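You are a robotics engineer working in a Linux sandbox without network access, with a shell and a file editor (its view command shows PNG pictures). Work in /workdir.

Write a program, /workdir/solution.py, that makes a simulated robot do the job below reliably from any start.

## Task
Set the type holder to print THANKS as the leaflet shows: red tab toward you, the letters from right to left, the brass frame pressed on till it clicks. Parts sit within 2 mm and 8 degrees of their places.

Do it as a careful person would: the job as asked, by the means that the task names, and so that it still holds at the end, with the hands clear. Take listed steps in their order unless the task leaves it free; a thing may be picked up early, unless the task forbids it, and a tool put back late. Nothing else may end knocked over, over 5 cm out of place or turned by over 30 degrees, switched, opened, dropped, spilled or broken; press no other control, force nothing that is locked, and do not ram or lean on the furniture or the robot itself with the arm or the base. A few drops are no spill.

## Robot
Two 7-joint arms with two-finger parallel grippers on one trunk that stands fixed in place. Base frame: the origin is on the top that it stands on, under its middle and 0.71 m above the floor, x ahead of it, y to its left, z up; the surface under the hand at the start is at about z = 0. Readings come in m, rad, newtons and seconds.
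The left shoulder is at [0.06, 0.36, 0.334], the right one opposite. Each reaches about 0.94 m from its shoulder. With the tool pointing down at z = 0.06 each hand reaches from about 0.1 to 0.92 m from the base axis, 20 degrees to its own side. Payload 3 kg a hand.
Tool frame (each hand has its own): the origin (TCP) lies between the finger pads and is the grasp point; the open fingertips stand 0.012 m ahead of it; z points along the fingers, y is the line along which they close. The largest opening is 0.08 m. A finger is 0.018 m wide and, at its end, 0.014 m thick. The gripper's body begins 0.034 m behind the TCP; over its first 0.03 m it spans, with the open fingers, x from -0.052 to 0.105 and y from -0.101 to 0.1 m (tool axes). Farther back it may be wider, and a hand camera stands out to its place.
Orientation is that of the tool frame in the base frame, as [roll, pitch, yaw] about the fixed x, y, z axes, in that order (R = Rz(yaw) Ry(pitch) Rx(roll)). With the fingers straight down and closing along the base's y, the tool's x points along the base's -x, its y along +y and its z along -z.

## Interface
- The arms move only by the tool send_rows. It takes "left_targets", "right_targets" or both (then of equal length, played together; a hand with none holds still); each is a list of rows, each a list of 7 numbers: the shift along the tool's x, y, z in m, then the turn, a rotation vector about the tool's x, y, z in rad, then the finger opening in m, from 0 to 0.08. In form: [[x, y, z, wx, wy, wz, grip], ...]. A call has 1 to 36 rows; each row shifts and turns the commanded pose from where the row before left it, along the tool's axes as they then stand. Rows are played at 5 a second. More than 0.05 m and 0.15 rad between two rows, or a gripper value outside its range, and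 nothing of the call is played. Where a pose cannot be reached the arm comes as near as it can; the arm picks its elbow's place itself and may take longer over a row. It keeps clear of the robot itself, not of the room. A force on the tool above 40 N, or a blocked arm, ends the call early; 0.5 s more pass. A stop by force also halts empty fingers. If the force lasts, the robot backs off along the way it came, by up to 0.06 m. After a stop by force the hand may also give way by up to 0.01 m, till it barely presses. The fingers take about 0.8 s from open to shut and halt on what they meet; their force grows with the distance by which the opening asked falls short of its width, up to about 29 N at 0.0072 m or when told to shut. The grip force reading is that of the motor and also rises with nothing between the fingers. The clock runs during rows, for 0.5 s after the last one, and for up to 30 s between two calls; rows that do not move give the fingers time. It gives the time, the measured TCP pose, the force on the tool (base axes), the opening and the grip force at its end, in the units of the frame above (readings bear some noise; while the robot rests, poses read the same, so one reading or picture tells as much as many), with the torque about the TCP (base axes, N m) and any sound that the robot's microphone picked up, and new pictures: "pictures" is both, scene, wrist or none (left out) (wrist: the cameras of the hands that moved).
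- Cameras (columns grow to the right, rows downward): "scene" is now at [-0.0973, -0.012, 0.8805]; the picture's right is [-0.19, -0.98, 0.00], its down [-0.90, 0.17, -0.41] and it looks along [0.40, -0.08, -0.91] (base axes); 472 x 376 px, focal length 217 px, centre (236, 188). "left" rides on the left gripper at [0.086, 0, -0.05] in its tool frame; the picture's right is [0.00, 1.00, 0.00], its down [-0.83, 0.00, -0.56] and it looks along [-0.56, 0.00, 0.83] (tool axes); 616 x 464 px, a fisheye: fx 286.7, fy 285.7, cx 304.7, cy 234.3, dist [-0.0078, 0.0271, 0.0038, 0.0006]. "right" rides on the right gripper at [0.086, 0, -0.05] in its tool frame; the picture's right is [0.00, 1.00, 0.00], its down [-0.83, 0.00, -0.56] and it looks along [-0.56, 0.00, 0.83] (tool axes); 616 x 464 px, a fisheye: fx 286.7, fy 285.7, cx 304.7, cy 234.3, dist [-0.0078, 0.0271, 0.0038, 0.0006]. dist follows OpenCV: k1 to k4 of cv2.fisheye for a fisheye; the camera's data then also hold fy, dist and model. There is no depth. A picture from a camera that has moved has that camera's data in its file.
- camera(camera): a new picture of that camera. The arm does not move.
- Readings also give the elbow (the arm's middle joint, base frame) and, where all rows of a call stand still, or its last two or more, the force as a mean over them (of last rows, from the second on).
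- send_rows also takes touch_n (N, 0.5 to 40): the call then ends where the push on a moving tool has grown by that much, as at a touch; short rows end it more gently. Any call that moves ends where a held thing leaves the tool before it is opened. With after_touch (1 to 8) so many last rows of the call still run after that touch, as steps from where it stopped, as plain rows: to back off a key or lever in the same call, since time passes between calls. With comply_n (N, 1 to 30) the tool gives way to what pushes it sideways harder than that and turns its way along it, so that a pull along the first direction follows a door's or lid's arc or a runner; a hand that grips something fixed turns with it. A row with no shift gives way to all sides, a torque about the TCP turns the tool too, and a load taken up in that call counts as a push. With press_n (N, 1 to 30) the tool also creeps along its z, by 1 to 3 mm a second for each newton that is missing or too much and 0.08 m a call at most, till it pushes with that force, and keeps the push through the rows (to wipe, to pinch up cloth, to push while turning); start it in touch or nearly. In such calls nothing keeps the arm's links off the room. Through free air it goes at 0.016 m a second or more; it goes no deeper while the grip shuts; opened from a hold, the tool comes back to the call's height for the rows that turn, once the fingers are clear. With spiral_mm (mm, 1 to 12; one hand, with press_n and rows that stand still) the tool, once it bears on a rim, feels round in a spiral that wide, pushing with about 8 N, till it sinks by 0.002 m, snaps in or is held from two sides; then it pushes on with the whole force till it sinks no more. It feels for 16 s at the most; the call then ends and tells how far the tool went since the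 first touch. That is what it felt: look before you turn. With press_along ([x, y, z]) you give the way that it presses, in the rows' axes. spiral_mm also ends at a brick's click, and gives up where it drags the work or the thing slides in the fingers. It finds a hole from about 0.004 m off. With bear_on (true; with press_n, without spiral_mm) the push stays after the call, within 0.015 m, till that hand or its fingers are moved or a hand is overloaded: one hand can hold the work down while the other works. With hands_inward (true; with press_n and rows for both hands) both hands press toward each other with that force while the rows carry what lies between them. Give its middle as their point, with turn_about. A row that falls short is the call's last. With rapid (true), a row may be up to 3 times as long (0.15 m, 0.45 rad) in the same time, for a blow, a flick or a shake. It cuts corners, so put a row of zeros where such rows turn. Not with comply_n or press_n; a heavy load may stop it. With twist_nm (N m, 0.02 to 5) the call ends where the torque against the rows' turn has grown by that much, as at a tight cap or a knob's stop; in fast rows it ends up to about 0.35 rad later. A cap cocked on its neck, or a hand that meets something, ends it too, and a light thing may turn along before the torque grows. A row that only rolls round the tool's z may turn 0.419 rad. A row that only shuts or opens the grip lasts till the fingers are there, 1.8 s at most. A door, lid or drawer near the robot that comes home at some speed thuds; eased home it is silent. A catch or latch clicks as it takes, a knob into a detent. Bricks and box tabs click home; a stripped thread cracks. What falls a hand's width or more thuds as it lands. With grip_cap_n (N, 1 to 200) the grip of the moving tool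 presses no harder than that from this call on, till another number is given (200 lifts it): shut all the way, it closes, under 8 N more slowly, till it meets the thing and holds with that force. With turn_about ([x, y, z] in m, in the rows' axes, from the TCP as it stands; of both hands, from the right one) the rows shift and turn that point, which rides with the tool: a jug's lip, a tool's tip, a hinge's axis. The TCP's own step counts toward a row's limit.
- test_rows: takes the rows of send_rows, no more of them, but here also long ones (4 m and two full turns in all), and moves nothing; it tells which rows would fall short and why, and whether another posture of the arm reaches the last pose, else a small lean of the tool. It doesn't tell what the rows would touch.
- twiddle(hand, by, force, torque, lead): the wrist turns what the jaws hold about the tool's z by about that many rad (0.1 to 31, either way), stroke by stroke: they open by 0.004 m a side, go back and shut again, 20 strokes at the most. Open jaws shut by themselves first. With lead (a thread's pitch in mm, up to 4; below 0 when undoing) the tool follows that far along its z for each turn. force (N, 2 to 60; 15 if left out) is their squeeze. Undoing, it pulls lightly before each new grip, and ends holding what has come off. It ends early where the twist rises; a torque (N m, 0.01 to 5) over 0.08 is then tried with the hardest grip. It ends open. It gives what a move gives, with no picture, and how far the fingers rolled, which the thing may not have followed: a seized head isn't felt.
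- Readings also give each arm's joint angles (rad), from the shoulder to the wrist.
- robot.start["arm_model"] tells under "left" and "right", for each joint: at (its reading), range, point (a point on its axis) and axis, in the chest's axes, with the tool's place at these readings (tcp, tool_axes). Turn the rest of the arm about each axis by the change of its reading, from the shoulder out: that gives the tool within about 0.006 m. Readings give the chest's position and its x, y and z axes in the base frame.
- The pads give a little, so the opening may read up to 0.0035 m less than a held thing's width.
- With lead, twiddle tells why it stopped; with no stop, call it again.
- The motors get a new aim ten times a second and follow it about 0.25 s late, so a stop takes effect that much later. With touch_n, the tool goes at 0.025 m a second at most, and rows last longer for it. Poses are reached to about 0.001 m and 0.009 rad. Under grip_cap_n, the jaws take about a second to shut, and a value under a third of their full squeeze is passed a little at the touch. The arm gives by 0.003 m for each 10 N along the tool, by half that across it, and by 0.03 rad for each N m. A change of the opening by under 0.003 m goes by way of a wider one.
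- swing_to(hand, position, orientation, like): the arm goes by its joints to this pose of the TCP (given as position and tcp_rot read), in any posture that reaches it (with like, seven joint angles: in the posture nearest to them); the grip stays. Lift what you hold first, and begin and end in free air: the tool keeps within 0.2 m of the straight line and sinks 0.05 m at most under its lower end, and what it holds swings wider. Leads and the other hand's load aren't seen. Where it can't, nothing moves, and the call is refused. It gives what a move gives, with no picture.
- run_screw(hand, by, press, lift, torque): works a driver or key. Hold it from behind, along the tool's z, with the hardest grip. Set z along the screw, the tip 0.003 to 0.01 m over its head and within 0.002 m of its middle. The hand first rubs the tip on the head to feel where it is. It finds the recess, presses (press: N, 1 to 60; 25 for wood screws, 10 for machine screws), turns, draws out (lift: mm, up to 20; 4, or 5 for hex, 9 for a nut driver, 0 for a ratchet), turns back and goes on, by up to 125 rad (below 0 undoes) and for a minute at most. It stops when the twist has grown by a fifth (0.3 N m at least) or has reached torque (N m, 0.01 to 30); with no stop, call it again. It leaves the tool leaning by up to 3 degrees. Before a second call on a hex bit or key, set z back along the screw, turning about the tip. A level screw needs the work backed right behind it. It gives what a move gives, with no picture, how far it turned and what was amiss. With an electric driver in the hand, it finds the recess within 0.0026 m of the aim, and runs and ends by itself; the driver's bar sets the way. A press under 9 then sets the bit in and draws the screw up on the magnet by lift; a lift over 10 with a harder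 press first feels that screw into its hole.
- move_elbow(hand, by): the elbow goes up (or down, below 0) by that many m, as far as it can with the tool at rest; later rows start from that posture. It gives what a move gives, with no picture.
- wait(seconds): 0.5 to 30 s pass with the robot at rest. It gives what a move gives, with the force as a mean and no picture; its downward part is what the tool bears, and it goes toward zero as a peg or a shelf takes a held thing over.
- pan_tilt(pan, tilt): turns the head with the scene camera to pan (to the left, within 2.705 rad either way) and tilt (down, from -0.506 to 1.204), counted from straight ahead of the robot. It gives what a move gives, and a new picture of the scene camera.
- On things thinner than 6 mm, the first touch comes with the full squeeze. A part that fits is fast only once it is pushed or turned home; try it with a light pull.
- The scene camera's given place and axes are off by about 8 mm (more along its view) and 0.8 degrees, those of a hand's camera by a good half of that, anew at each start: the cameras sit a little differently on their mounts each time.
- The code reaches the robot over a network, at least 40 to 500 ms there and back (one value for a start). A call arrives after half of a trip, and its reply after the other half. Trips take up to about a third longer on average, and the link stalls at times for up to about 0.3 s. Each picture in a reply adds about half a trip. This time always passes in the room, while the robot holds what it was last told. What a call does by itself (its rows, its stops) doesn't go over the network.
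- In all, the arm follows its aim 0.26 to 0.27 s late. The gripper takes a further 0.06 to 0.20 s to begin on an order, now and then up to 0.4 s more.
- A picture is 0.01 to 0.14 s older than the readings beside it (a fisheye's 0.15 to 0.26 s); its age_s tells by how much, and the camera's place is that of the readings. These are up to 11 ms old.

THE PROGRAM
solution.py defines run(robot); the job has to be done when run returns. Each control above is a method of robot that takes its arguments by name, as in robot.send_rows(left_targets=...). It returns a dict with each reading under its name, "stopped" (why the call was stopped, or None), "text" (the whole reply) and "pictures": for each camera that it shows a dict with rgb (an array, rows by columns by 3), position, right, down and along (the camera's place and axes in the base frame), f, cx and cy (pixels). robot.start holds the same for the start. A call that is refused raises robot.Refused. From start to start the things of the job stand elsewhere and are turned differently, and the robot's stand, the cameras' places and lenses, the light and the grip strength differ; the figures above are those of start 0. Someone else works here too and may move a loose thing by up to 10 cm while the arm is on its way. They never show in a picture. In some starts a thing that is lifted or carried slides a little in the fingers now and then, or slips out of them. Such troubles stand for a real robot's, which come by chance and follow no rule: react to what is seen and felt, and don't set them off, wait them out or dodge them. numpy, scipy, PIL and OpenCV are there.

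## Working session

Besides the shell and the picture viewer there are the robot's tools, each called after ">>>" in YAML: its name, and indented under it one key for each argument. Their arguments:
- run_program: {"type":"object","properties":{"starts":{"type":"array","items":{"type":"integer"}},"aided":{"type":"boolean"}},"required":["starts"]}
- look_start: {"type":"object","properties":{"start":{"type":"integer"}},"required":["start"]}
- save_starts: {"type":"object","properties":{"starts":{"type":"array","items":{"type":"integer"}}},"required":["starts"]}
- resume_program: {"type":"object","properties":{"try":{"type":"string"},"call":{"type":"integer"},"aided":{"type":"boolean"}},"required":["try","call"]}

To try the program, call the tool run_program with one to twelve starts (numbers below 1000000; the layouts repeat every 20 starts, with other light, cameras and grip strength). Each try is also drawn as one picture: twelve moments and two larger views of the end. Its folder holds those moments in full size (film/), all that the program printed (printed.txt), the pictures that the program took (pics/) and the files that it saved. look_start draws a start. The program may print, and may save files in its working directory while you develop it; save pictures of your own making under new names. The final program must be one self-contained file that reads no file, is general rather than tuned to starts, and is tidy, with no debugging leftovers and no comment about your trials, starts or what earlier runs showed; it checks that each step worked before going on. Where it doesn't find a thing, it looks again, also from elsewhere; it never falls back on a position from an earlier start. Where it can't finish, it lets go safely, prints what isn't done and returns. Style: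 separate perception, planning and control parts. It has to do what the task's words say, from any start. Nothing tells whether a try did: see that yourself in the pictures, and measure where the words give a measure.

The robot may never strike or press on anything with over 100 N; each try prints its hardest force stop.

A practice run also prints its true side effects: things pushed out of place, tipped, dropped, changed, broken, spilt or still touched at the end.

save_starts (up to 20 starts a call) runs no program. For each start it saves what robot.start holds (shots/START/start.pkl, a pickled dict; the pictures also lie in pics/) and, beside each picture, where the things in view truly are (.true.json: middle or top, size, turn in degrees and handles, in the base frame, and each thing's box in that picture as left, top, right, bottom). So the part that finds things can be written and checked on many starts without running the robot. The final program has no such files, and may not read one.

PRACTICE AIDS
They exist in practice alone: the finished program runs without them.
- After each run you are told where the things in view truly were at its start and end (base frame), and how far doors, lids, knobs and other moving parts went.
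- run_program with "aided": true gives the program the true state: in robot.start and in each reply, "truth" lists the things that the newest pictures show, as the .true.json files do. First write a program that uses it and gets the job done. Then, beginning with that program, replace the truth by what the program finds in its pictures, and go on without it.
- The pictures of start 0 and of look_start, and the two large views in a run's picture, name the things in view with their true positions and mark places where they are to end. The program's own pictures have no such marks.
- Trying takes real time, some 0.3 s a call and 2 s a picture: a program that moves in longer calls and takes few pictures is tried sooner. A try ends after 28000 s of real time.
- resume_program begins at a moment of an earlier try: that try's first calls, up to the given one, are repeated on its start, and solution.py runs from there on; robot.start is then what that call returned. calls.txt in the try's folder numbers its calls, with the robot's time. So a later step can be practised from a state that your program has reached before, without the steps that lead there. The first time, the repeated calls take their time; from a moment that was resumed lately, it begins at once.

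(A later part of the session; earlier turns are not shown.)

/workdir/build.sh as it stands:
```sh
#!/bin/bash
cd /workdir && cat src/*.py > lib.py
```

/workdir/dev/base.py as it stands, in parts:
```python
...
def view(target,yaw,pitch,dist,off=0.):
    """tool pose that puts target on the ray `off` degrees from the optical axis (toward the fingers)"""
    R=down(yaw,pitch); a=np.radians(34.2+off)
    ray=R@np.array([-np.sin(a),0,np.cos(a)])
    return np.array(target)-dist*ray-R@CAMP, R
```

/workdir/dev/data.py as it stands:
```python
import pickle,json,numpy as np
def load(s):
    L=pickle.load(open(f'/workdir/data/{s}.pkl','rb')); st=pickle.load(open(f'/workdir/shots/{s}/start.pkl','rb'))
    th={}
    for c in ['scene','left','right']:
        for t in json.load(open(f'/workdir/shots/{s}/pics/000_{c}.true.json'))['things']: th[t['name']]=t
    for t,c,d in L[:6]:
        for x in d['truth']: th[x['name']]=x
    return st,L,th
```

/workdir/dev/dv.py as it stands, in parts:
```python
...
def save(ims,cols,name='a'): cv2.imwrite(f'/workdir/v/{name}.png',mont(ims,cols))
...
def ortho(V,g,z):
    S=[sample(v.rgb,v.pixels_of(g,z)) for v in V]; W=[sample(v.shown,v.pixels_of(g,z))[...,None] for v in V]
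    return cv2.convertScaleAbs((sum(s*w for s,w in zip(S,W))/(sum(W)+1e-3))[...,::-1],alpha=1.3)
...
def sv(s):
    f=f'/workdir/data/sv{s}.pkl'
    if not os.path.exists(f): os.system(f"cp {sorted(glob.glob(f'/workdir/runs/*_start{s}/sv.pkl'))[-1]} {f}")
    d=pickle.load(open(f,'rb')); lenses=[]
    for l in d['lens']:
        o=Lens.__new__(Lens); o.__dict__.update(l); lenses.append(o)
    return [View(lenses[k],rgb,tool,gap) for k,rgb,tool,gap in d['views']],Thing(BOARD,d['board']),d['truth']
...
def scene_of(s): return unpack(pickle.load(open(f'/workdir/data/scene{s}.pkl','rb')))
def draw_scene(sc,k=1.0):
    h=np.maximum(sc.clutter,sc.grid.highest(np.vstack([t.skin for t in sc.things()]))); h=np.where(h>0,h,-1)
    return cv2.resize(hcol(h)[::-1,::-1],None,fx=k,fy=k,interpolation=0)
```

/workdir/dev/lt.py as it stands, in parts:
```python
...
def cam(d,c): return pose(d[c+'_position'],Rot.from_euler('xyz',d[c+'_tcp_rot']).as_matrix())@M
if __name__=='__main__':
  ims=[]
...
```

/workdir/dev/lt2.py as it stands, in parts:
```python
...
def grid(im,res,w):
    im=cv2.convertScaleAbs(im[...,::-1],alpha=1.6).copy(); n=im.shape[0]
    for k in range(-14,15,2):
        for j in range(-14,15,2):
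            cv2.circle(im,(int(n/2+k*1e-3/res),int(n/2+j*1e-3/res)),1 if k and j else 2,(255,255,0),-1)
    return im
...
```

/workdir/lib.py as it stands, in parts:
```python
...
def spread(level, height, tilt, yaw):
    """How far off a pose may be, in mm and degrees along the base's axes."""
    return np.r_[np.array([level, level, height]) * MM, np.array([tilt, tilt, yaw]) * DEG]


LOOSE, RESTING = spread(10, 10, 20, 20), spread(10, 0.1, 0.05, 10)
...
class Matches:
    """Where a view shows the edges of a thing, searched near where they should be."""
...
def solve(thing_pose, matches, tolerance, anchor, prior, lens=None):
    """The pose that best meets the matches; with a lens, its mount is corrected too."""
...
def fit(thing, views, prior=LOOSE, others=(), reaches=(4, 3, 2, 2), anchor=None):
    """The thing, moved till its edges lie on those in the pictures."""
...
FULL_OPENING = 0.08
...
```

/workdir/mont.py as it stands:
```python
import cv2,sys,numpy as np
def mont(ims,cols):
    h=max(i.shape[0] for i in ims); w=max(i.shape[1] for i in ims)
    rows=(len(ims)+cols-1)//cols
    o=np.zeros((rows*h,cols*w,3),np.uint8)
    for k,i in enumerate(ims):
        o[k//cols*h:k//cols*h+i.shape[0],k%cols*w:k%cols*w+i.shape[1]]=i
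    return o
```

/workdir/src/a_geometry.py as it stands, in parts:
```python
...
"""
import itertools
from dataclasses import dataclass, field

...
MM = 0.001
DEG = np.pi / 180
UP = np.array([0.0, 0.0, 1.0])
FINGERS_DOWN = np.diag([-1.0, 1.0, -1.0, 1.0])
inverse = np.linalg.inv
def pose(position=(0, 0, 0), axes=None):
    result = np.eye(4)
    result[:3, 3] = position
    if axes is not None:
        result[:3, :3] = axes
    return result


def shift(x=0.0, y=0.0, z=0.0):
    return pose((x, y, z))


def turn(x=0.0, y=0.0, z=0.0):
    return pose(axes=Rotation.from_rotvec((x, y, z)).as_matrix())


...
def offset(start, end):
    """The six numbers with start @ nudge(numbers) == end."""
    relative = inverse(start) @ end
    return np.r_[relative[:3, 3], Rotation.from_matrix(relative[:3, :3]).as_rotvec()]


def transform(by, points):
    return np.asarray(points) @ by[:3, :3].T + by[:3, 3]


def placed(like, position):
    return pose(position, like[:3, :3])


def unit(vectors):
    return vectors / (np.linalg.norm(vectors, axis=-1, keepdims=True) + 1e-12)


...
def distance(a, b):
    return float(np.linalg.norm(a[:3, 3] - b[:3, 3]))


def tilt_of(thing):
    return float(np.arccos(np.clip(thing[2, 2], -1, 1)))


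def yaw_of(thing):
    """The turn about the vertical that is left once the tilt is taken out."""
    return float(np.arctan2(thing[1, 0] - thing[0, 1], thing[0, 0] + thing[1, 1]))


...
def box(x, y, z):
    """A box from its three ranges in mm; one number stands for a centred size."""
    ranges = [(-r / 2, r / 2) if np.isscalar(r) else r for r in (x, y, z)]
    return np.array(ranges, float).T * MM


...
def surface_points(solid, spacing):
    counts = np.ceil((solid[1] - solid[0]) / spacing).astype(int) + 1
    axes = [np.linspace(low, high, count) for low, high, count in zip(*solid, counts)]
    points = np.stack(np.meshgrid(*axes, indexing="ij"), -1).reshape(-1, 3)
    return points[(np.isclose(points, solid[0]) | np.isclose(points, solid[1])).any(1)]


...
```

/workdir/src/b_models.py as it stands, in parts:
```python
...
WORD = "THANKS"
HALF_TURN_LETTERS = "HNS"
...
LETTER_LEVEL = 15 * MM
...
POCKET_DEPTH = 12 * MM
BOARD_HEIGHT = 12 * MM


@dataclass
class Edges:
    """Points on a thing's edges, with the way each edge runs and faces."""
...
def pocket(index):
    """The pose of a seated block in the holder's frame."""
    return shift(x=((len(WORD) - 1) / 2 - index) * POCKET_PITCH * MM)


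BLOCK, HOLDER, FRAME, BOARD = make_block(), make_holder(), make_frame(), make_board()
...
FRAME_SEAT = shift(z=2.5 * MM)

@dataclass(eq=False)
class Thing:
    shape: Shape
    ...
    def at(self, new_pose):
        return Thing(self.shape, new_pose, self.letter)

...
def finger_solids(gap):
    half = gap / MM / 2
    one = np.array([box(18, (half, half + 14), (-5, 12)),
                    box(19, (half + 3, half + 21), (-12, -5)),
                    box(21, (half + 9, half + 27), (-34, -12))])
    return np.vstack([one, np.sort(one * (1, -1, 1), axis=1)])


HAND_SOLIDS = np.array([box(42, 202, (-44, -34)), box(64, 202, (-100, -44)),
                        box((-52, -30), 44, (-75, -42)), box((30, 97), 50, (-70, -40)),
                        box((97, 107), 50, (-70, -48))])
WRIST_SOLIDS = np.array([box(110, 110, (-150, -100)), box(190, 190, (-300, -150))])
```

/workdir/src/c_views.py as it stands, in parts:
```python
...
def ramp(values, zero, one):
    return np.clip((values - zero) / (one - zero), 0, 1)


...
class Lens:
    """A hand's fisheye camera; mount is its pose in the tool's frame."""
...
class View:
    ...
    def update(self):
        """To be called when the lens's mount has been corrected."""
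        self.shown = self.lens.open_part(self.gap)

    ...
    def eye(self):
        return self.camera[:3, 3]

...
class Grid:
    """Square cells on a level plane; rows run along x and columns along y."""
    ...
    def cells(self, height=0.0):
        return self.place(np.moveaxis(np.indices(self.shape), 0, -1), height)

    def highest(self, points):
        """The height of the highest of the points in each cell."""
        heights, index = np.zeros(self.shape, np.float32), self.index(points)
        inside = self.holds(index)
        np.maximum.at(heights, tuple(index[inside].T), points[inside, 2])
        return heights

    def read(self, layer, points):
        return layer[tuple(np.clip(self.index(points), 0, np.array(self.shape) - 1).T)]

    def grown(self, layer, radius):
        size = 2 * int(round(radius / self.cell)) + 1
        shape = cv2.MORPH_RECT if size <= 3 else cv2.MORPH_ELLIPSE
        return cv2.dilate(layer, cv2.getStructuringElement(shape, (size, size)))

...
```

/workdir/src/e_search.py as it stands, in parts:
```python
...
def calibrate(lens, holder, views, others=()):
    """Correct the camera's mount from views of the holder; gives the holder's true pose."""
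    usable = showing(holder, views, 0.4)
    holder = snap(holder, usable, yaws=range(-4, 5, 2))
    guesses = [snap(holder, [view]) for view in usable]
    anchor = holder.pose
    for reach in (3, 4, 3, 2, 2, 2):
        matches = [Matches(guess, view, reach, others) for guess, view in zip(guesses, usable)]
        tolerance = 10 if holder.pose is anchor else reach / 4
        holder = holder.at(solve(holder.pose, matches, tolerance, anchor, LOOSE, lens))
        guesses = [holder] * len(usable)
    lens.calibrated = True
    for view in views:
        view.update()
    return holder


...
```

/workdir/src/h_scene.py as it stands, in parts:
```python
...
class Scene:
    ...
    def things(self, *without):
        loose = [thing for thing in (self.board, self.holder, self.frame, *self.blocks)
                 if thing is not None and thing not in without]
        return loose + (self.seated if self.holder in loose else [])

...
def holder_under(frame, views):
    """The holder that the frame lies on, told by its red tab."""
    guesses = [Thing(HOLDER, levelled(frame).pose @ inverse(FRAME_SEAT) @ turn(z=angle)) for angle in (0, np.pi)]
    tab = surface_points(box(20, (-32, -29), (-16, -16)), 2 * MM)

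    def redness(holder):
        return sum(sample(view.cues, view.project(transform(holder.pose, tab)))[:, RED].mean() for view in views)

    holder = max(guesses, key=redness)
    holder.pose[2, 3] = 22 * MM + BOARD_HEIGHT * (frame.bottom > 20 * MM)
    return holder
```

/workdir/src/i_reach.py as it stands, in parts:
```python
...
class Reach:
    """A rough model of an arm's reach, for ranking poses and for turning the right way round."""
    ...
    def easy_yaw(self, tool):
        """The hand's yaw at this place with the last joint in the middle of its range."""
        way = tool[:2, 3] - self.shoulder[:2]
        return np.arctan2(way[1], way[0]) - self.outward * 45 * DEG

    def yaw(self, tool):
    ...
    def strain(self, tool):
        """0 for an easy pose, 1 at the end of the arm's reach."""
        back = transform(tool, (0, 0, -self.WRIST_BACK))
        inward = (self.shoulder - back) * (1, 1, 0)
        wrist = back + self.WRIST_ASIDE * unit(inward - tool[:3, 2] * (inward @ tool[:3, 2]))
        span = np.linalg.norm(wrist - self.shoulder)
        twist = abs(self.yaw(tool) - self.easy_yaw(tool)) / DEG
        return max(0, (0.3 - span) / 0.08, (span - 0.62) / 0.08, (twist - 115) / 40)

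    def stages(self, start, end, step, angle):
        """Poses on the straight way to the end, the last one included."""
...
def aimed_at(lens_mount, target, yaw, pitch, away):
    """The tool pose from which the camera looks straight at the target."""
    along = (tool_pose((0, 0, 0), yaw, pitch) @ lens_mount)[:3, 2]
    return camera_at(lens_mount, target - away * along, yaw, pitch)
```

```bash
cd /workdir && python - <<'E'
import re
def sub(f,a,b):
    s=open(f).read(); assert s.count(a)==1,(f,a,s.count(a)); open(f,'w').write(s.replace(a,b))
g='src/a_geometry.py'
sub(g,'''def tilt_of(thing):
    return float(np.arccos(np.clip(thing[2, 2], -1, 1)))
''','''def tilt_of(thing):
    return np.arccos(np.clip(thing[..., 2, 2], -1, 1))
''')
sub(g,'''    return float(np.arctan2(thing[1, 0] - thing[0, 1], thing[0, 0] + thing[1, 1]))
''','''    return np.arctan2(thing[..., 1, 0] - thing[..., 0, 1], thing[..., 0, 0] + thing[..., 1, 1])


def raised(thing, by):
    return shift(z=by) @ thing
''')
sub(g,'''    return np.asarray(points) @ by[:3, :3].T + by[:3, 3]
''','''    """Points moved by a pose; by a stack of poses, one set of points for each."""
    position = by[:3, 3] if by.ndim == 2 else by[:, None, :3, 3]
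    return np.asarray(points) @ by[..., :3, :3].swapaxes(-1, -2) + position
''')
sub(g,'import itertools\n','import functools\nimport itertools\n')
sub('src/c_views.py','''        return layer[tuple(np.clip(self.index(points), 0, np.array(self.shape) - 1).T)]
''','''        index = np.clip(self.index(points), 0, np.array(self.shape) - 1)
        return layer[index[..., 0], index[..., 1]]
''')
sub('src/b_models.py','''@dataclass
class Shape:''','''@dataclass(eq=False)
class Shape:''')
sub('src/b_models.py','''BOARD_HEIGHT = 12 * MM
''','''BOARD_HEIGHT = 12 * MM
HOLDER_HEIGHT = 22 * MM
''')
r='src/i_reach.py'
sub(r,'''        way = tool[:2, 3] - self.shoulder[:2]
        return np.arctan2(way[1], way[0]) - self.outward * 45 * DEG
''','''        way = tool[..., :3, 3] - self.shoulder
        return np.arctan2(way[..., 1], way[..., 0]) - self.outward * 45 * DEG
''')
sub(r,'''        back = transform(tool, (0, 0, -self.WRIST_BACK))
        inward = (self.shoulder - back) * (1, 1, 0)
        wrist = back + self.WRIST_ASIDE * unit(inward - tool[:3, 2] * (inward @ tool[:3, 2]))
        span = np.linalg.norm(wrist - self.shoulder)
        twist = abs(self.yaw(tool) - self.easy_yaw(tool)) / DEG
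        return max(0, (0.3 - span) / 0.08, (span - 0.62) / 0.08, (twist - 115) / 40)
''','''        along = tool[..., :3, 2]
        back = tool[..., :3, 3] - self.WRIST_BACK * along
        inward = (self.shoulder - back) * (1, 1, 0)
        aside = unit(inward - along * (inward * along).sum(-1, keepdims=True))
        span = np.linalg.norm(back + self.WRIST_ASIDE * aside - self.shoulder, axis=-1)
        twist = np.abs(self.yaw(tool) - self.easy_yaw(tool)) / DEG
        return np.max([0 * span, (0.3 - span) / 0.08, (span - 0.62) / 0.08, (twist - 115) / 40], 0)

    def cost(self, tool):
        strain = self.strain(tool)
        return np.where(strain < 1.15, 1.5 * strain ** 2, np.inf)
''')
sub('src/e_search.py','''    anchor = holder.pose
    for reach in (3, 4, 3, 2, 2, 2):
        matches = [Matches(guess, view, reach, others) for guess, view in zip(guesses, usable)]
        tolerance = 10 if holder.pose is anchor else reach / 4
        holder = holder.at(solve(holder.pose, matches, tolerance, anchor, LOOSE, lens))
        guesses = [holder] * len(usable)
''','''    anchor, prior = holder.pose, LOOSE
    for stage, reach in enumerate((3, 4, 3, 2, 2, 2, 2)):
        matches = [Matches(guess, view, reach, others) for guess, view in zip(guesses, usable)]
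        holder = holder.at(solve(holder.pose, matches, reach / 4 if stage else 10, anchor, prior, lens))
        guesses = [holder] * len(usable)
        on_board = raised(holder.pose, BOARD_HEIGHT + HOLDER_HEIGHT - holder.position[2])
        if stage == 3 and distance(on_board, holder.pose) < 3 * MM and tilt_of(holder.pose) < DEG:
            anchor, prior = on_board, spread(10, 0.05, 20, 20)
''')
sub('src/h_scene.py','22 * MM + BOARD_HEIGHT','HOLDER_HEIGHT + BOARD_HEIGHT')
E
cat > src/j_planning.py <<'E'
# =============================================================================
# Planning: room for the hand
# =============================================================================
@dataclass
class Part:
    """Points on a moving part, how far its skin may lie from them, and the room it wants."""

    points: np.ndarray
    slack: float
    wanted: float


def skin_of(solids, spacing):
    return np.vstack([surface_points(solid, spacing) for solid in solids])


@functools.cache
def hand_parts(width, opening):
    """The fingers over their whole stroke, the hand and the wrist."""
    both = np.concatenate([finger_solids(width), finger_solids(opening)], 1)
    fingers = np.stack([both.min(1), both.max(1)], 1)
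    tips = np.vstack([skin_of(fingers[::3], 3.3 * MM), skin_of(fingers, 7 * MM)])
    return [Part(tips, 0, 4 * MM), Part(skin_of(HAND_SOLIDS, 12 * MM), 5 * MM, 10 * MM),
            Part(skin_of(WRIST_SOLIDS, 40 * MM), 12 * MM, 20 * MM)]


class Terrain:
    """The scene as a height map, grown by several radii to tell how near things come."""

    RADII = np.array([0, 1.5, 3, 6, 12, 24]) * MM
    ASIDE = np.float32([0, 0.8, 2.3, 4.5, 9, 18]) * MM
    LEAST_ROOM = 0.38

    def __init__(self, scene, *without):
        self.grid = scene.grid
        skins = np.vstack([thing.skin for thing in scene.things(*without)])
        self.heights = np.maximum(scene.clutter, self.grid.highest(skins))
        self.layers = np.dstack([self.grid.grown(self.heights, radius) for radius in self.RADII])

    def room(self, tools, part, every=1):
        """For each pose, the part's distance from everything as a share of what it wants."""
        points = transform(tools, part.points[::every]).astype(np.float32)
        above = np.maximum(points[..., 2:] - self.grid.read(self.layers, points), 0)
        aside = np.maximum(self.ASIDE - np.float32(part.slack), 0)
        return np.sqrt((above ** 2 + aside ** 2).reshape(len(tools), -1).min(1)) / part.wanted

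    def risk(self, tools, parts):
        """For each pose, a cost for lack of room; infinite where the hand does not fit."""
        risks = np.zeros(len(tools))
        for every, part in itertools.product((23, 5, 1), parts):
            fitting = np.flatnonzero(risks < np.inf)
            for chunk in np.split(fitting, range(200, len(fitting), 200)) if len(fitting) else []:
                room = self.room(tools[chunk], part, every)
                lack = 2 * ramp(room, 1, 0) ** 2 * (every == 1)
                risks[chunk] += np.where(room < self.LEAST_ROOM, np.inf, lack)
        return risks

    def shows(self, point, eye):
        line = point + np.linspace(0.06, 1, 60)[:, None] * (eye - point)
        return (line[:, 2] > self.grid.read(self.heights, line)).all()

    def route(self, reach, start, end, opening, held=None):
        """Up, across and down to the end, no higher than is needed."""
        fingers, *others = hand_parts(opening, opening)
        parts = [Part(fingers.points[::3], 5 * MM, 15 * MM), *others]
        if held:
            parts.append(Part(transform(held.pose, skin_of(held.shape.solids, 7 * MM)), 9 * MM, 15 * MM))
        for height in np.arange(min(start[2, 3], end[2, 3]), 0.4, 0.02):
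            up, over = (raised(tool, max(height - tool[2, 3], 0)) for tool in (start, end))
            way = np.array(reach.stages(up, over, 12 * MM, 6 * DEG))
            if all(self.room(way, part).min() > 0.85 for part in parts):
                break
        return [up] * (distance(start, up) > MM) + [over] * (distance(over, end) > MM) + [end]


# =============================================================================
# Planning: grips
# =============================================================================
PAD_MIDDLE = 3.5 * MM
PAD = surface_points(box(16, 0, (-4, 11)), 2.5 * MM)
PAD_RIM = surface_points(box(21, 0, (-8, 13.5)), 1.5 * MM)
STEEPEST_HAND = 58 * DEG


@dataclass
class Grips:
    """Tool poses in a thing's own frame that share a width and an opening, and their costs."""

    width: float
    opening: float
    holds: np.ndarray
    costs: np.ndarray

    @property
    def parts(self):
        return hand_parts(self.width, self.opening)

    def costing(self, more):
        """With these costs added, and without the grips that they rule out."""
        costs = self.costs + more
        return Grips(self.width, self.opening, self.holds[costs < np.inf], costs[costs < np.inf])


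def covered(solids, axis, points):
    """For each point and box, whether the box lies behind the point along the axis."""
    inside = (points[..., None, :] >= solids[:, 0]) & (points[..., None, :] <= solids[:, 1])
    return np.delete(inside, axis, -1).all(-1)


def pinches(solids, axis, angles, spots):
    """Grips across an axis, with the pads' middle at each spot and turned by each angle."""
    closing = [turn(z=np.pi / 2), np.eye(4), turn(x=np.pi / 2)][axis]
    turns = [closing @ turn(y=angle * DEG) @ turn(z=flip) @ FINGERS_DOWN @ shift(z=-PAD_MIDDLE)
             for angle in angles for flip in (0, np.pi)]
    holds = np.array([pose(spot) @ turned for spot in spots for turned in turns])
    sizes = (solids[:, 1] - solids[:, 0])[:, axis]
    widths = (covered(solids, axis, transform(holds, PAD_RIM)).any(1) * sizes).max(1)
    touching = covered(solids, axis, transform(holds, PAD)) & (sizes == widths[:, None])[:, None]
    contact = touching.any(2).mean(1)
    costs = np.where(contact > 0.28, 1.2 * (1 - contact), np.inf)
    return [Grips(width, width + 2 * play, holds, costs).costing(np.where(widths == width, extra, np.inf))
            for width in np.unique(sizes) for play, extra in ((6 * MM, 0), (2.5 * MM, 0.6))]


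def spots_at(x, y, z):
    return np.array(list(itertools.product(x, y, z))) * MM


@functools.cache
def grips_of(shape):
    if shape is BLOCK:
        across, along, angles = (-6, -3, 0, 3, 6), np.arange(-9.5, 15, 3), range(0, 360, 5)
        wood, whole = shape.solids[:2], np.array([box(13, 15, (-12, 16))])
        upright = [pinches(wood, 0, angles, spots_at([0], across, along)),
                   pinches(wood, 1, angles, spots_at(across, [0], along))]
        lengthwise = pinches(whole, 2, angles[::3], spots_at(across, across, [2]))
        groups = sum(upright, []) + [grips.costing(1) for grips in lengthwise]
    else:
        depths = (2, 0.5, -1.5, -3.5)
        groups = pinches(shape.solids[:1], 1, range(-20, 21, 5), spots_at(range(-30, 31, 10), [0], depths))
    return [grips.costing(np.abs(grips.holds[:, 0, 3]) / (40 * MM)) for grips in groups if len(grips.holds)]


def backed_off(tool, by):
    """The tool drawn back upward, keeping between the planes of its fingers."""
    across = tool[:3, 1]
    return pose(by * unit(UP - across * across[2])) @ tool


# =============================================================================
# Planning: moving a thing
# =============================================================================
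TAB_TOWARD_ROBOT = turn(z=-np.pi / 2)
STANDING = [np.eye(4)]
LYING = [turn(y=90 * DEG), turn(y=-90 * DEG), turn(x=103 * DEG), turn(x=-103 * DEG)]
# How far a standing block may lean about its x and its y axis and still fall back.
TIPPING = np.array([37, 29]) * DEG


@dataclass
class Plan:
    """An arm grips the thing at hold and lets it go at goal; it then comes to rest."""

    cost: float
    arm: "Arm"
    thing: Thing
    grips: Grips
    hold: np.ndarray
    goal: np.ndarray
    rest: np.ndarray


def over_board(board, points, margin):
    inside = np.abs(transform(inverse(board.pose), points)) < BOARD.solids[0, 1] - margin
    return inside[..., :2].all(-1)


def holder_is_ready(scene):
    """The tab points toward the robot, and no pocket hangs over the board's edge."""
    holder = scene.holder
    pockets = transform(holder.pose, [pocket(index)[:3, 3] for index in range(len(WORD))])
    borne = holder.bottom < 3 * MM or over_board(scene.board, pockets, 6 * MM).all()
    turned = np.linalg.norm(offset(placed(TAB_TOWARD_ROBOT, holder.position), holder.pose)[3:])
    return borne and tilt_of(holder.pose) < 2 * DEG and turned < 15 * DEG


class Planner:
    """Finds ways to move one thing, cheapest first."""

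    def __init__(self, scene, arms, thing, *ignored):
        self.scene, self.arms, self.thing = scene, arms, thing
        self.terrain = Terrain(scene, thing, *ignored)

    def fitted(self, grips, thing_pose, steepest):
        """The grips for which the hand has room with the thing at this pose."""
        lean = tilt_of(thing_pose @ grips.holds @ FINGERS_DOWN) / steepest
        grips = grips.costing(np.where(lean <= 1, 0.3 * lean ** 2, np.inf))
        return grips.costing(self.terrain.risk(thing_pose @ grips.holds, grips.parts))

    def to_seats(self, seats, start=None):
        """Plans that put the thing straight into one of the seats."""
        start = self.thing.pose if start is None else start
        plans = []
        for seat, grips in itertools.product(seats, grips_of(self.thing.shape)):
            grips = self.fitted(self.fitted(grips, seat, 21 * DEG), start, STEEPEST_HAND)
            for arm in self.arms:
                own = grips.costing(arm.reach.cost(start @ grips.holds) + arm.reach.cost(seat @ grips.holds))
                plans += [Plan(cost, arm, self.thing, grips, hold, seat, seat)
                          for cost, hold in zip(own.costs, own.holds)]
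        return sorted(plans, key=lambda plan: plan.cost)

    def free_places(self, lie, yaws, step, margin):
        """Poses of the thing on free parts of the board, and a cost for being hemmed in."""
        board, shape = self.scene.board, self.thing.shape
        height = board.position[2] - transform(lie, shape.corners)[:, 2].min()
        spots = transform(board.pose, Grid((0, 0), BOARD.solids[0, 1, :2], step).cells().reshape(-1, 3))
        places = np.array([pose([*spot[:2], height]) @ turn(z=yaw) @ lie for spot in spots for yaw in yaws])
        places = places[over_board(board, transform(places, shape.corners), margin).all(1)]
        outline = transform(places, skin_of(shape.solids, 10 * MM))
        blocked = self.terrain.grid.read(self.terrain.layers, outline).max(1) > board.position[2] + 2 * MM
        costs = blocked @ (0, 0, 0, 0, 0.8, 0.4)
        return places[~blocked[:, 3]], costs[~blocked[:, 3]]

    def releases(self, start, lie, leans):
        """Grips, each with a lean at which to let go, that suit a bare board: cheapest first."""
        found, floor = [], self.scene.board.position[2]
        for grips in grips_of(self.thing.shape):
            grips = self.fitted(grips, start, STEEPEST_HAND)
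            grips = grips.costing(np.min([arm.reach.cost(start @ grips.holds) for arm in self.arms], 0))
            for (cost, hold), lean in itertools.product(zip(grips.costs, grips.holds), leans):
                tipping = TIPPING[np.abs(hold[:2, 1]).argmax()]
                leaning = turn(*lean * hold[:3, 1])
                tool = lie @ leaning @ hold
                if abs(lean) < tipping - 7 * DEG and tilt_of(tool @ FINGERS_DOWN) < STEEPEST_HAND:
                    lowest = transform(lie @ leaning, self.thing.shape.corners)[:, 2].min()
                    tips, hand = (transform(tool, part.points)[:, 2].min() - lowest for part in grips.parts[:2])
                    if tips > 2 * MM and hand + floor > 4 * MM:
                        cost += 2 * (lean / tipping) ** 2
                        bare = 2 * ramp(tips, 4 * MM, 0) ** 2 + ramp(hand, 10 * MM, -floor)
                        found.append((cost + bare, cost, grips, hold, leaning, lowest))
        kinds = {}
        for _, *release in sorted(found, key=lambda release: release[0]):
            kinds.setdefault(np.round(4 * (release[3] @ release[2])[:3, :3]).tobytes(), release)
        return list(kinds.values())

    def onto_board(self, lie, places, place_costs, leans=(0,), start=None):
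        """Plans that set the thing down at one of the places, where it is to lie as given."""
        start = self.thing.pose if start is None else start
        plans = []
        for cost, grips, hold, leaning, lowest in self.releases(start, lie, leans)[:10]:
            goals = places @ leaning
            goals[:, 2, 3] = self.scene.board.position[2] - lowest
            tools = goals @ hold
            strains = np.array([arm.reach.cost(start @ hold) + arm.reach.cost(tools) for arm in self.arms])
            costs = cost + place_costs + strains.min(0)
            chosen = np.argsort(costs)[:min(1500, np.isfinite(costs).sum())]
            costs = costs[chosen] + self.terrain.risk(tools[chosen], grips.parts)
            for total, index in sorted(zip(costs[costs < np.inf], chosen[costs < np.inf]))[:40]:
                arm = self.arms[strains[:, index].argmin()]
                plans.append(Plan(total, arm, self.thing, grips, hold, goals[index], places[index]))
        return sorted(plans, key=lambda plan: plan.cost)

    def block_onto_board(self, lie, start=None):
        places, costs = self.free_places(lie, np.arange(0, 360, 15) * DEG, 15 * MM, 10 * MM)
        return self.onto_board(lie, places, costs, np.arange(-28, 29, 4) * DEG, start)

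    def regrips(self, seats):
        """Plans that stand a block where it can be taken to a seat, else lay it where it can be stood up."""
        for plan in self.block_onto_board(STANDING[0])[:40]:
            if any(later.cost < 3 for later in self.to_seats(seats, plan.rest)):
                yield plan
        plans = sorted(sum((self.block_onto_board(lie)[:4] for lie in LYING), []), key=lambda plan: plan.cost)
        for plan in plans[:8]:
            if self.block_onto_board(STANDING[0], plan.rest):
                yield plan

    def nearby_places(self):
        """Plans that set the holder or the frame squarely on the board, near where it is."""
        yaws = [yaw_of(TAB_TOWARD_ROBOT)] if self.thing.shape is HOLDER else np.arange(0, 360, 30) * DEG
        places, costs = self.free_places(STANDING[0], yaws, 6 * MM, -8 * MM)
        costs += np.linalg.norm(places[:, :2, 3] - self.thing.position[:2], axis=1) / (30 * MM)
        return self.onto_board(STANDING[0], places, costs)

    def letter_views(self):
        """Arms and tool poses from which the camera faces the block's letter, best first."""
        face, normal = transform(self.thing.pose, LETTER_LEVEL * UP), self.thing.pose[:3, 2]
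        terrain, found = Terrain(self.scene), []
        for arm in self.arms:
            tools = np.array([aimed_at(arm.lens.mount, face, yaw * DEG, pitch * DEG, 0.15)
                              for yaw in range(0, 360, 15) for pitch in (-30, -15, 0, 15)])
            eyes = (tools @ arm.lens.mount)[:, :3, 3]
            facing = unit(eyes - face) @ normal
            risks = terrain.risk(raised(tools, -15 * MM), hand_parts(FULL_OPENING, FULL_OPENING))
            costs = np.where(facing > 0.5, 3 * (1 - facing), np.inf) + arm.reach.cost(tools) + risks
            found += [(cost, arm, tool) for cost, tool, eye in zip(costs, tools, eyes)
                      if cost < np.inf and self.terrain.shows(face, eye)]
        return [view[1:] for view in sorted(found, key=lambda view: view[0])]


E
./build.sh; cat > dev/t7.py <<'E'
from dv import *
import types
def arms_of(s):
    st=pickle.load(open(f'/workdir/shots/{s%20}/start.pkl','rb')); d=pickle.load(open(f'/workdir/data/sv{s}.pkl','rb')); out=[]
    for side,l in zip(('right','left'),d['lens']):
        o=Lens.__new__(Lens); o.__dict__.update(l); out.append(types.SimpleNamespace(side=side,reach=Reach(st,side),lens=o))
    return out
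def show(p):
    t=p.thing.pose@p.hold; g=p.goal@p.hold
    pit=lambda t: np.degrees(np.arcsin(t[2,0]))
    return f"{p.arm.side[0]} c{p.cost:.1f} w{p.grips.width*1e3:.0f}/{p.grips.opening*1e3:.0f} y{p.arm.reach.yaw(t)/DEG:.0f}p{pit(t):.0f}>y{p.arm.reach.yaw(g)/DEG:.0f}p{pit(g):.0f} lean{np.linalg.norm(offset(p.rest,p.goal)[3:])/DEG:.0f} rest{tilt_of(p.rest)/DEG:.0f}"
if __name__=='__main__':
  for s in map(int,sys.argv[1:]):
    sc=scene_of(s); arms=arms_of(s); print('==',s,'ready',holder_is_ready(sc))
    if not holder_is_ready(sc):
        t0=time.time(); P=Planner(sc,arms,sc.holder).nearby_places(); print(' holder',P and (show(P[0]),(P[0].goal[:3,3]-sc.holder.position).round(3)),'t%.1f'%(time.time()-t0))
        if P: sc.holder.pose=P[0].goal
    for b in sorted(sc.blocks,key=lambda b:(WORD+'EL').index(b.letter) if b.letter else 2.5):
        if b.letter and b.letter not in WORD: continue
        i=WORD.index(b.letter) if b.letter else 2; sc.filled=set(range(i)); seat=sc.holder.pose@pocket(i); seats=[seat]+[seat@turn(z=np.pi)]*((b.letter or 'H') in HALF_TURN_LETTERS)
        t0=time.time(); pl=Planner(sc,arms,b); P=pl.to_seats(seats); line=f" {b.letter} tilt{tilt_of(b.pose)/DEG:.0f} "
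        if P: line+='seat '+show(P[0])
        if not P or P[0].cost>3:
            p=next(pl.regrips(seats),None); line+=' regrip '+(show(p) if p else 'NONE')
        if not b.letter: line+=f' views {len(pl.letter_views())}'
        print(line,'t%.1f'%(time.time()-t0),flush=True)
    sc.filled=set(range(6)); sc.blocks=[b for b in sc.blocks if b.letter and b.letter not in WORD]; seat=sc.holder.pose@FRAME_SEAT
    P=Planner(sc,arms,sc.frame).to_seats([seat,seat@turn(z=np.pi)]); print(' frame',P and (show(P[0]),(P[0].hold[:3,3]*1e3).round(1)))
E
cd dev; export OMP_NUM_THREADS=1 OPENBLAS_NUM_THREADS=1; timeout 500 python t7.py 1 3
```

```text
== 1 ready True
 H tilt1  regrip NONE t2.0
 A tilt1 seat l c0.8 w20/32 y30p-1>y-93p0 lean0 rest0 t0.1
 None tilt90  regrip NONE views 0 t0.9
 None tilt102  regrip r c1.4 w20/32 y109p47>y135p-31 lean24 rest0 views 4 t1.0
 None tilt102  regrip l c1.5 w20/32 y-85p37>y-90p-37 lean28 rest0 views 16 t0.8
 S tilt1 seat r c0.6 w20/32 y90p-1>y87p0 lean0 rest0 t0.1
 frame ('l c1.3 w54/66 y-93p0>y-93p0 lean0 rest0', array([0. , 0. , 5.5]))
== 3 ready False
 holder ('l c1.8 w48/60 y-94p0>y-90p0 lean0 rest0', array([ 0.002,  0.031, -0.   ])) t0.3
 T tilt1 seat l c0.7 w20/32 y-112p-1>y-90p0 lean0 rest0 t0.2
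 A tilt6 seat l c1.6 w20/32 y24p-6>y-90p0 lean0 rest0 t0.1
 None tilt91  regrip l c1.7 w20/25 y-109p-4>y-180p-5 lean0 rest90 views 10 t2.9
 N tilt1 seat l c0.6 w20/32 y-64p-1>y-90p0 lean0 rest0 t0.1
 K tilt1 seat l c0.6 w20/32 y-183p-1>y-90p0 lean0 rest0 t0.1
 S tilt0 seat r c0.6 w20/32 y90p-0>y90p0 lean0 rest0 t0.1
 frame ('l c1.2 w54/66 y1p5>y-90p5 lean0 rest0', array([10.3,  0. ,  2. ]))
```

```bash
cd /workdir/dev; export OMP_NUM_THREADS=1; cat > t8.py <<'E'
from dv import *
s=int(sys.argv[1]); sc=scene_of(s); V,B,th=sv(s)
a=draw_scene(sc,1.0); b=ortho(V,sc.grid,0.012)[::-1,::-1]
save([a,np.ascontiguousarray(b)],2)
g=sc.grid
for y in map(float,sys.argv[2:]): print(y,[(x,round(float(g.read(sc.clutter,np.array([x,y,0])))*1e3)) for x in np.arange(.44,.66,.02).round(2).tolist()])
E
python t8.py 1 0.06 0.1
```

```text
0.06 [(0.44, 0), (0.46, 0), (0.48, 0), (0.5, 0), (0.52, 30), (0.54, 63), (0.56, 98), (0.58, 131), (0.6, 164), (0.62, 200), (0.64, 233), (0.66, 256)]
0.1 [(0.44, 0), (0.46, 0), (0.48, 0), (0.5, 0), (0.52, 22), (0.54, 55), (0.56, 90), (0.58, 123), (0.6, 156), (0.62, 192), (0.64, 225), (0.66, 248)]
```

View /workdir/v/a.png

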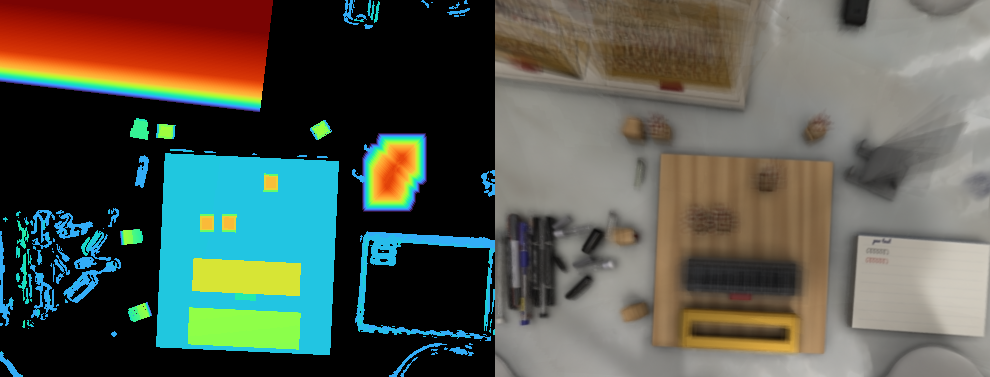

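```bash
cd /workdir && cat > dev/ed.py <<'E'
def sub(f,a,b):
    f='/workdir/src/'+f; s=open(f).read(); assert s.count(a)==1,(f,a,s.count(a)); open(f,'w').write(s.replace(a,b))
E
cd dev && python - <<'E'
from ed import sub
j='j_planning.py'
sub(j,'''def backed_off(tool, by):''','''@functools.cache
def askew_grips():
    """Grips with the hand rolled against the block's faces: loose, but they fit in tight places."""
    rolls = [shift(z=PAD_MIDDLE) @ turn(x=roll * DEG) @ shift(z=-PAD_MIDDLE) for roll in (-20, -12, 12, 20)]
    roomy = [grips for grips in grips_of(BLOCK) if grips.opening - grips.width > 10 * MM]
    return [Grips(grips.width, grips.width + 15 * MM, grips.holds @ roll, grips.costs + 2)
            for grips in roomy for roll in rolls]


def backed_off(tool, by):''')
sub(j,'''    def releases(self, start, lie, leans):''','''    def releases(self, start, lie, choice, leans):''')
sub(j,'''        for grips in grips_of(self.thing.shape):
            grips = self.fitted(grips, start, STEEPEST_HAND)
''','''        for grips in choice:
            grips = self.fitted(grips, start, STEEPEST_HAND)
''')
sub(j,'''    def onto_board(self, lie, places, place_costs, leans=(0,), start=None):
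        """Plans that set the thing down at one of the places, where it is to lie as given."""
        start = self.thing.pose if start is None else start
        plans = []
        for cost, grips, hold, leaning, lowest in self.releases(start, lie, leans)[:10]:
''','''    def onto_board(self, start, releases, places, place_costs):
        """Plans that set the thing down so that it comes to rest at one of the places."""
        plans = []
        for cost, grips, hold, leaning, lowest in releases[:10]:
''')
sub(j,'''    def block_onto_board(self, lie, start=None):
        places, costs = self.free_places(lie, np.arange(0, 360, 15) * DEG, 15 * MM, 10 * MM)
        return self.onto_board(lie, places, costs, np.arange(-28, 29, 4) * DEG, start)

    def regrips(self, seats):
        """Plans that stand a block where it can be taken to a seat, else lay it where it can be stood up."""
        for plan in self.block_onto_board(STANDING[0])[:40]:
            if any(later.cost < 3 for later in self.to_seats(seats, plan.rest)):
                yield plan
        plans = sorted(sum((self.block_onto_board(lie)[:4] for lie in LYING), []), key=lambda plan: plan.cost)
        for plan in plans[:8]:
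            if self.block_onto_board(STANDING[0], plan.rest):
                yield plan
''','''    def block_onto_board(self, start, lie, askew=False):
        choice, leans = (askew_grips(), [0]) if askew else (grips_of(BLOCK), np.arange(-28, 29, 4) * DEG)
        releases = self.releases(start, lie, choice, leans)
        if not releases:
            return []
        places = self.free_places(lie, np.arange(0, 360, 15) * DEG, 15 * MM, 10 * MM)
        return self.onto_board(start, releases, *places)

    def regrips(self, seats, askew=False):
        """Plans that stand a block where it can be taken to a seat, else lay it where it can be stood up."""
        start = self.thing.pose
        for plan in self.block_onto_board(start, STANDING, askew)[:40]:
            if any(later.cost < 3 for later in self.to_seats(seats, plan.rest)):
                yield plan
        plans = [plan for lie in LYING for plan in self.block_onto_board(start, lie, askew)[:4]]
        for plan in sorted(plans, key=lambda plan: plan.cost)[:8]:
            if self.block_onto_board(plan.rest, STANDING):
                yield plan
''')
sub(j,'STANDING = [np.eye(4)]','STANDING = np.eye(4)')
sub(j,'self.free_places(STANDING[0], yaws','self.free_places(STANDING, yaws')
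sub(j,'''        return self.onto_board(STANDING[0], places, costs)
''','''        releases = self.releases(self.thing.pose, STANDING, grips_of(self.thing.shape), [0])
        return self.onto_board(self.thing.pose, releases, places, costs)
''')
s=open('t7.py').read().replace("p=next(pl.regrips(seats),None);","p=next(pl.regrips(seats),None) or next(pl.regrips(seats,True),None);"); open('t7.py','w').write(s)
E
../build.sh; export OMP_NUM_THREADS=1 OPENBLAS_NUM_THREADS=1; (python t7.py 1 2 4 5 > /tmp/o1 2>&1 & python t7.py 6 7 8 9 13 > /tmp/o2 2>&1; wait; cat /tmp/o1 /tmp/o2 | grep -v "seat . c0\.[0-9] ")
```

```text
== 1 ready True
 H tilt1  regrip l c2.7 w20/35 y-4p-5>y-104p-5 lean0 rest0 t2.4
 None tilt90  regrip NONE views 0 t0.3
 None tilt102  regrip r c1.4 w20/32 y109p47>y135p-31 lean24 rest0 views 4 t0.9
 None tilt102  regrip l c1.5 w20/32 y-85p37>y-90p-37 lean28 rest0 views 16 t0.8
 frame ('l c1.3 w54/66 y-93p0>y-93p0 lean0 rest0', array([0. , 0. , 5.5]))
== 2 ready True
 T tilt0 seat r c2.6 w20/32 y239p5>y90p5 lean0 rest0 t0.1
 H tilt1  regrip r c0.1 w20/32 y12p-6>y180p-5 lean0 rest0 t1.9
 A tilt0  regrip l c0.1 w20/32 y-39p-15>y-90p-15 lean0 rest0 t2.1
 None tilt103  regrip l c0.1 w20/32 y-71p3>y-180p3 lean0 rest103 views 7 t3.4
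 K tilt0 seat l c1.9 w20/32 y-263p15>y-90p15 lean0 rest0 t0.1
 frame ('r c1.3 w54/66 y90p-0>y90p0 lean0 rest0', array([0. , 0. , 5.5]))
== 4 ready True
 H tilt1 seat r c1.5 w20/32 y12p-6>y89p-5 lean0 rest0 t0.1
 None tilt89  regrip l c0.7 w26/38 y9p-1>y-0p-0 lean0 rest90 views 0 t2.0
 S tilt30 seat l c2.2 w20/32 y-230p5>y-91p5 lean0 rest0 t0.1
 frame ('l c0.7 w54/66 y-105p0>y-91p0 lean0 rest0', array([0., 0., 0.]))
== 5 ready False
 holder ('r c1.3 w48/60 y83p0>y90p0 lean0 rest0', array([-0.   , -0.015, -0.   ])) t0.3
 None tilt89  regrip r c1.2 w26/38 y-11p-11>y0p-10 lean0 rest90 views 2 t2.5
 None tilt102  regrip r c0.4 w20/32 y163p18>y165p17 lean0 rest103 views 4 t2.8
 N tilt0  regrip l c0.3 w20/32 y-25p-5>y-90p-5 lean0 rest0 t2.3
 frame ('r c0.8 w54/66 y90p-0>y90p0 lean0 rest0', array([0., 0., 0.]))
== 6 ready True
 None tilt102  regrip l c0.0 w20/32 y-105p-3>y-0p-2 lean0 rest103 views 4 t3.2
 frame ('r c1.3 w54/66 y90p0>y90p0 lean0 rest0', array([0. , 0. , 5.5]))
== 7 ready True
 H tilt0  regrip l c0.3 w20/32 y-112p0>y-90p0 lean0 rest0 t2.1
 None tilt90  regrip r c0.9 w20/32 y9p0>y75p-0 lean0 rest90 views 8 t2.2
 None tilt102  regrip l c1.2 w20/32 y-107p47>y-90p-39 lean16 rest0 views 5 t1.1
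 frame ('r c1.3 w54/66 y90p-0>y90p0 lean0 rest0', array([0. , 0. , 5.5]))
== 8 ready True
 T tilt93  regrip l c4.0 w26/31 y-117p38>y-210p-35 lean20 rest0 t0.5
 H tilt0  regrip l c0.0 w20/32 y6p-5>y-90p-5 lean0 rest0 t2.6
 A tilt1  regrip l c0.4 w20/32 y-34p-10>y-90p-10 lean0 rest0 t2.0
 K tilt1  regrip r c0.0 w20/32 y39p-5>y180p-5 lean0 rest0 t2.2
 frame ('r c1.2 w54/66 y89p0>y89p0 lean0 rest0', array([0. , 0. , 5.5]))
== 9 ready True
 None tilt101  regrip r c2.6 w20/32 y75p31>y-15p-42 lean28 rest0 views 15 t0.9
 N tilt0  regrip l c0.0 w20/32 y-5p0>y-90p0 lean0 rest0 t2.9
 K tilt44 seat r c2.9 w20/32 y-55p-29>y93p15 lean0 rest0 t0.1
 frame ('r c1.1 w54/66 y99p-1>y93p0 lean0 rest0', array([-10.,   0.,   0.]))
== 13 ready True
 A tilt0 seat l c1.3 w20/32 y-185p20>y-92p20 lean0 rest0 t0.1
 None tilt102  regrip l c3.3 w20/25 y-77p-22>y-165p56 lean24 rest0 views 11 t0.8
 None tilt103  regrip l c7.0 w20/25 y-108p-18>y75p57 lean28 rest0 views 5 t0.6
 K tilt33 seat r c1.3 w20/32 y61p0>y88p0 lean0 rest0 t0.1
 frame ('r c1.6 w54/66 y88p0>y88p0 lean0 rest0', array([0. , 0. , 5.5]))
```

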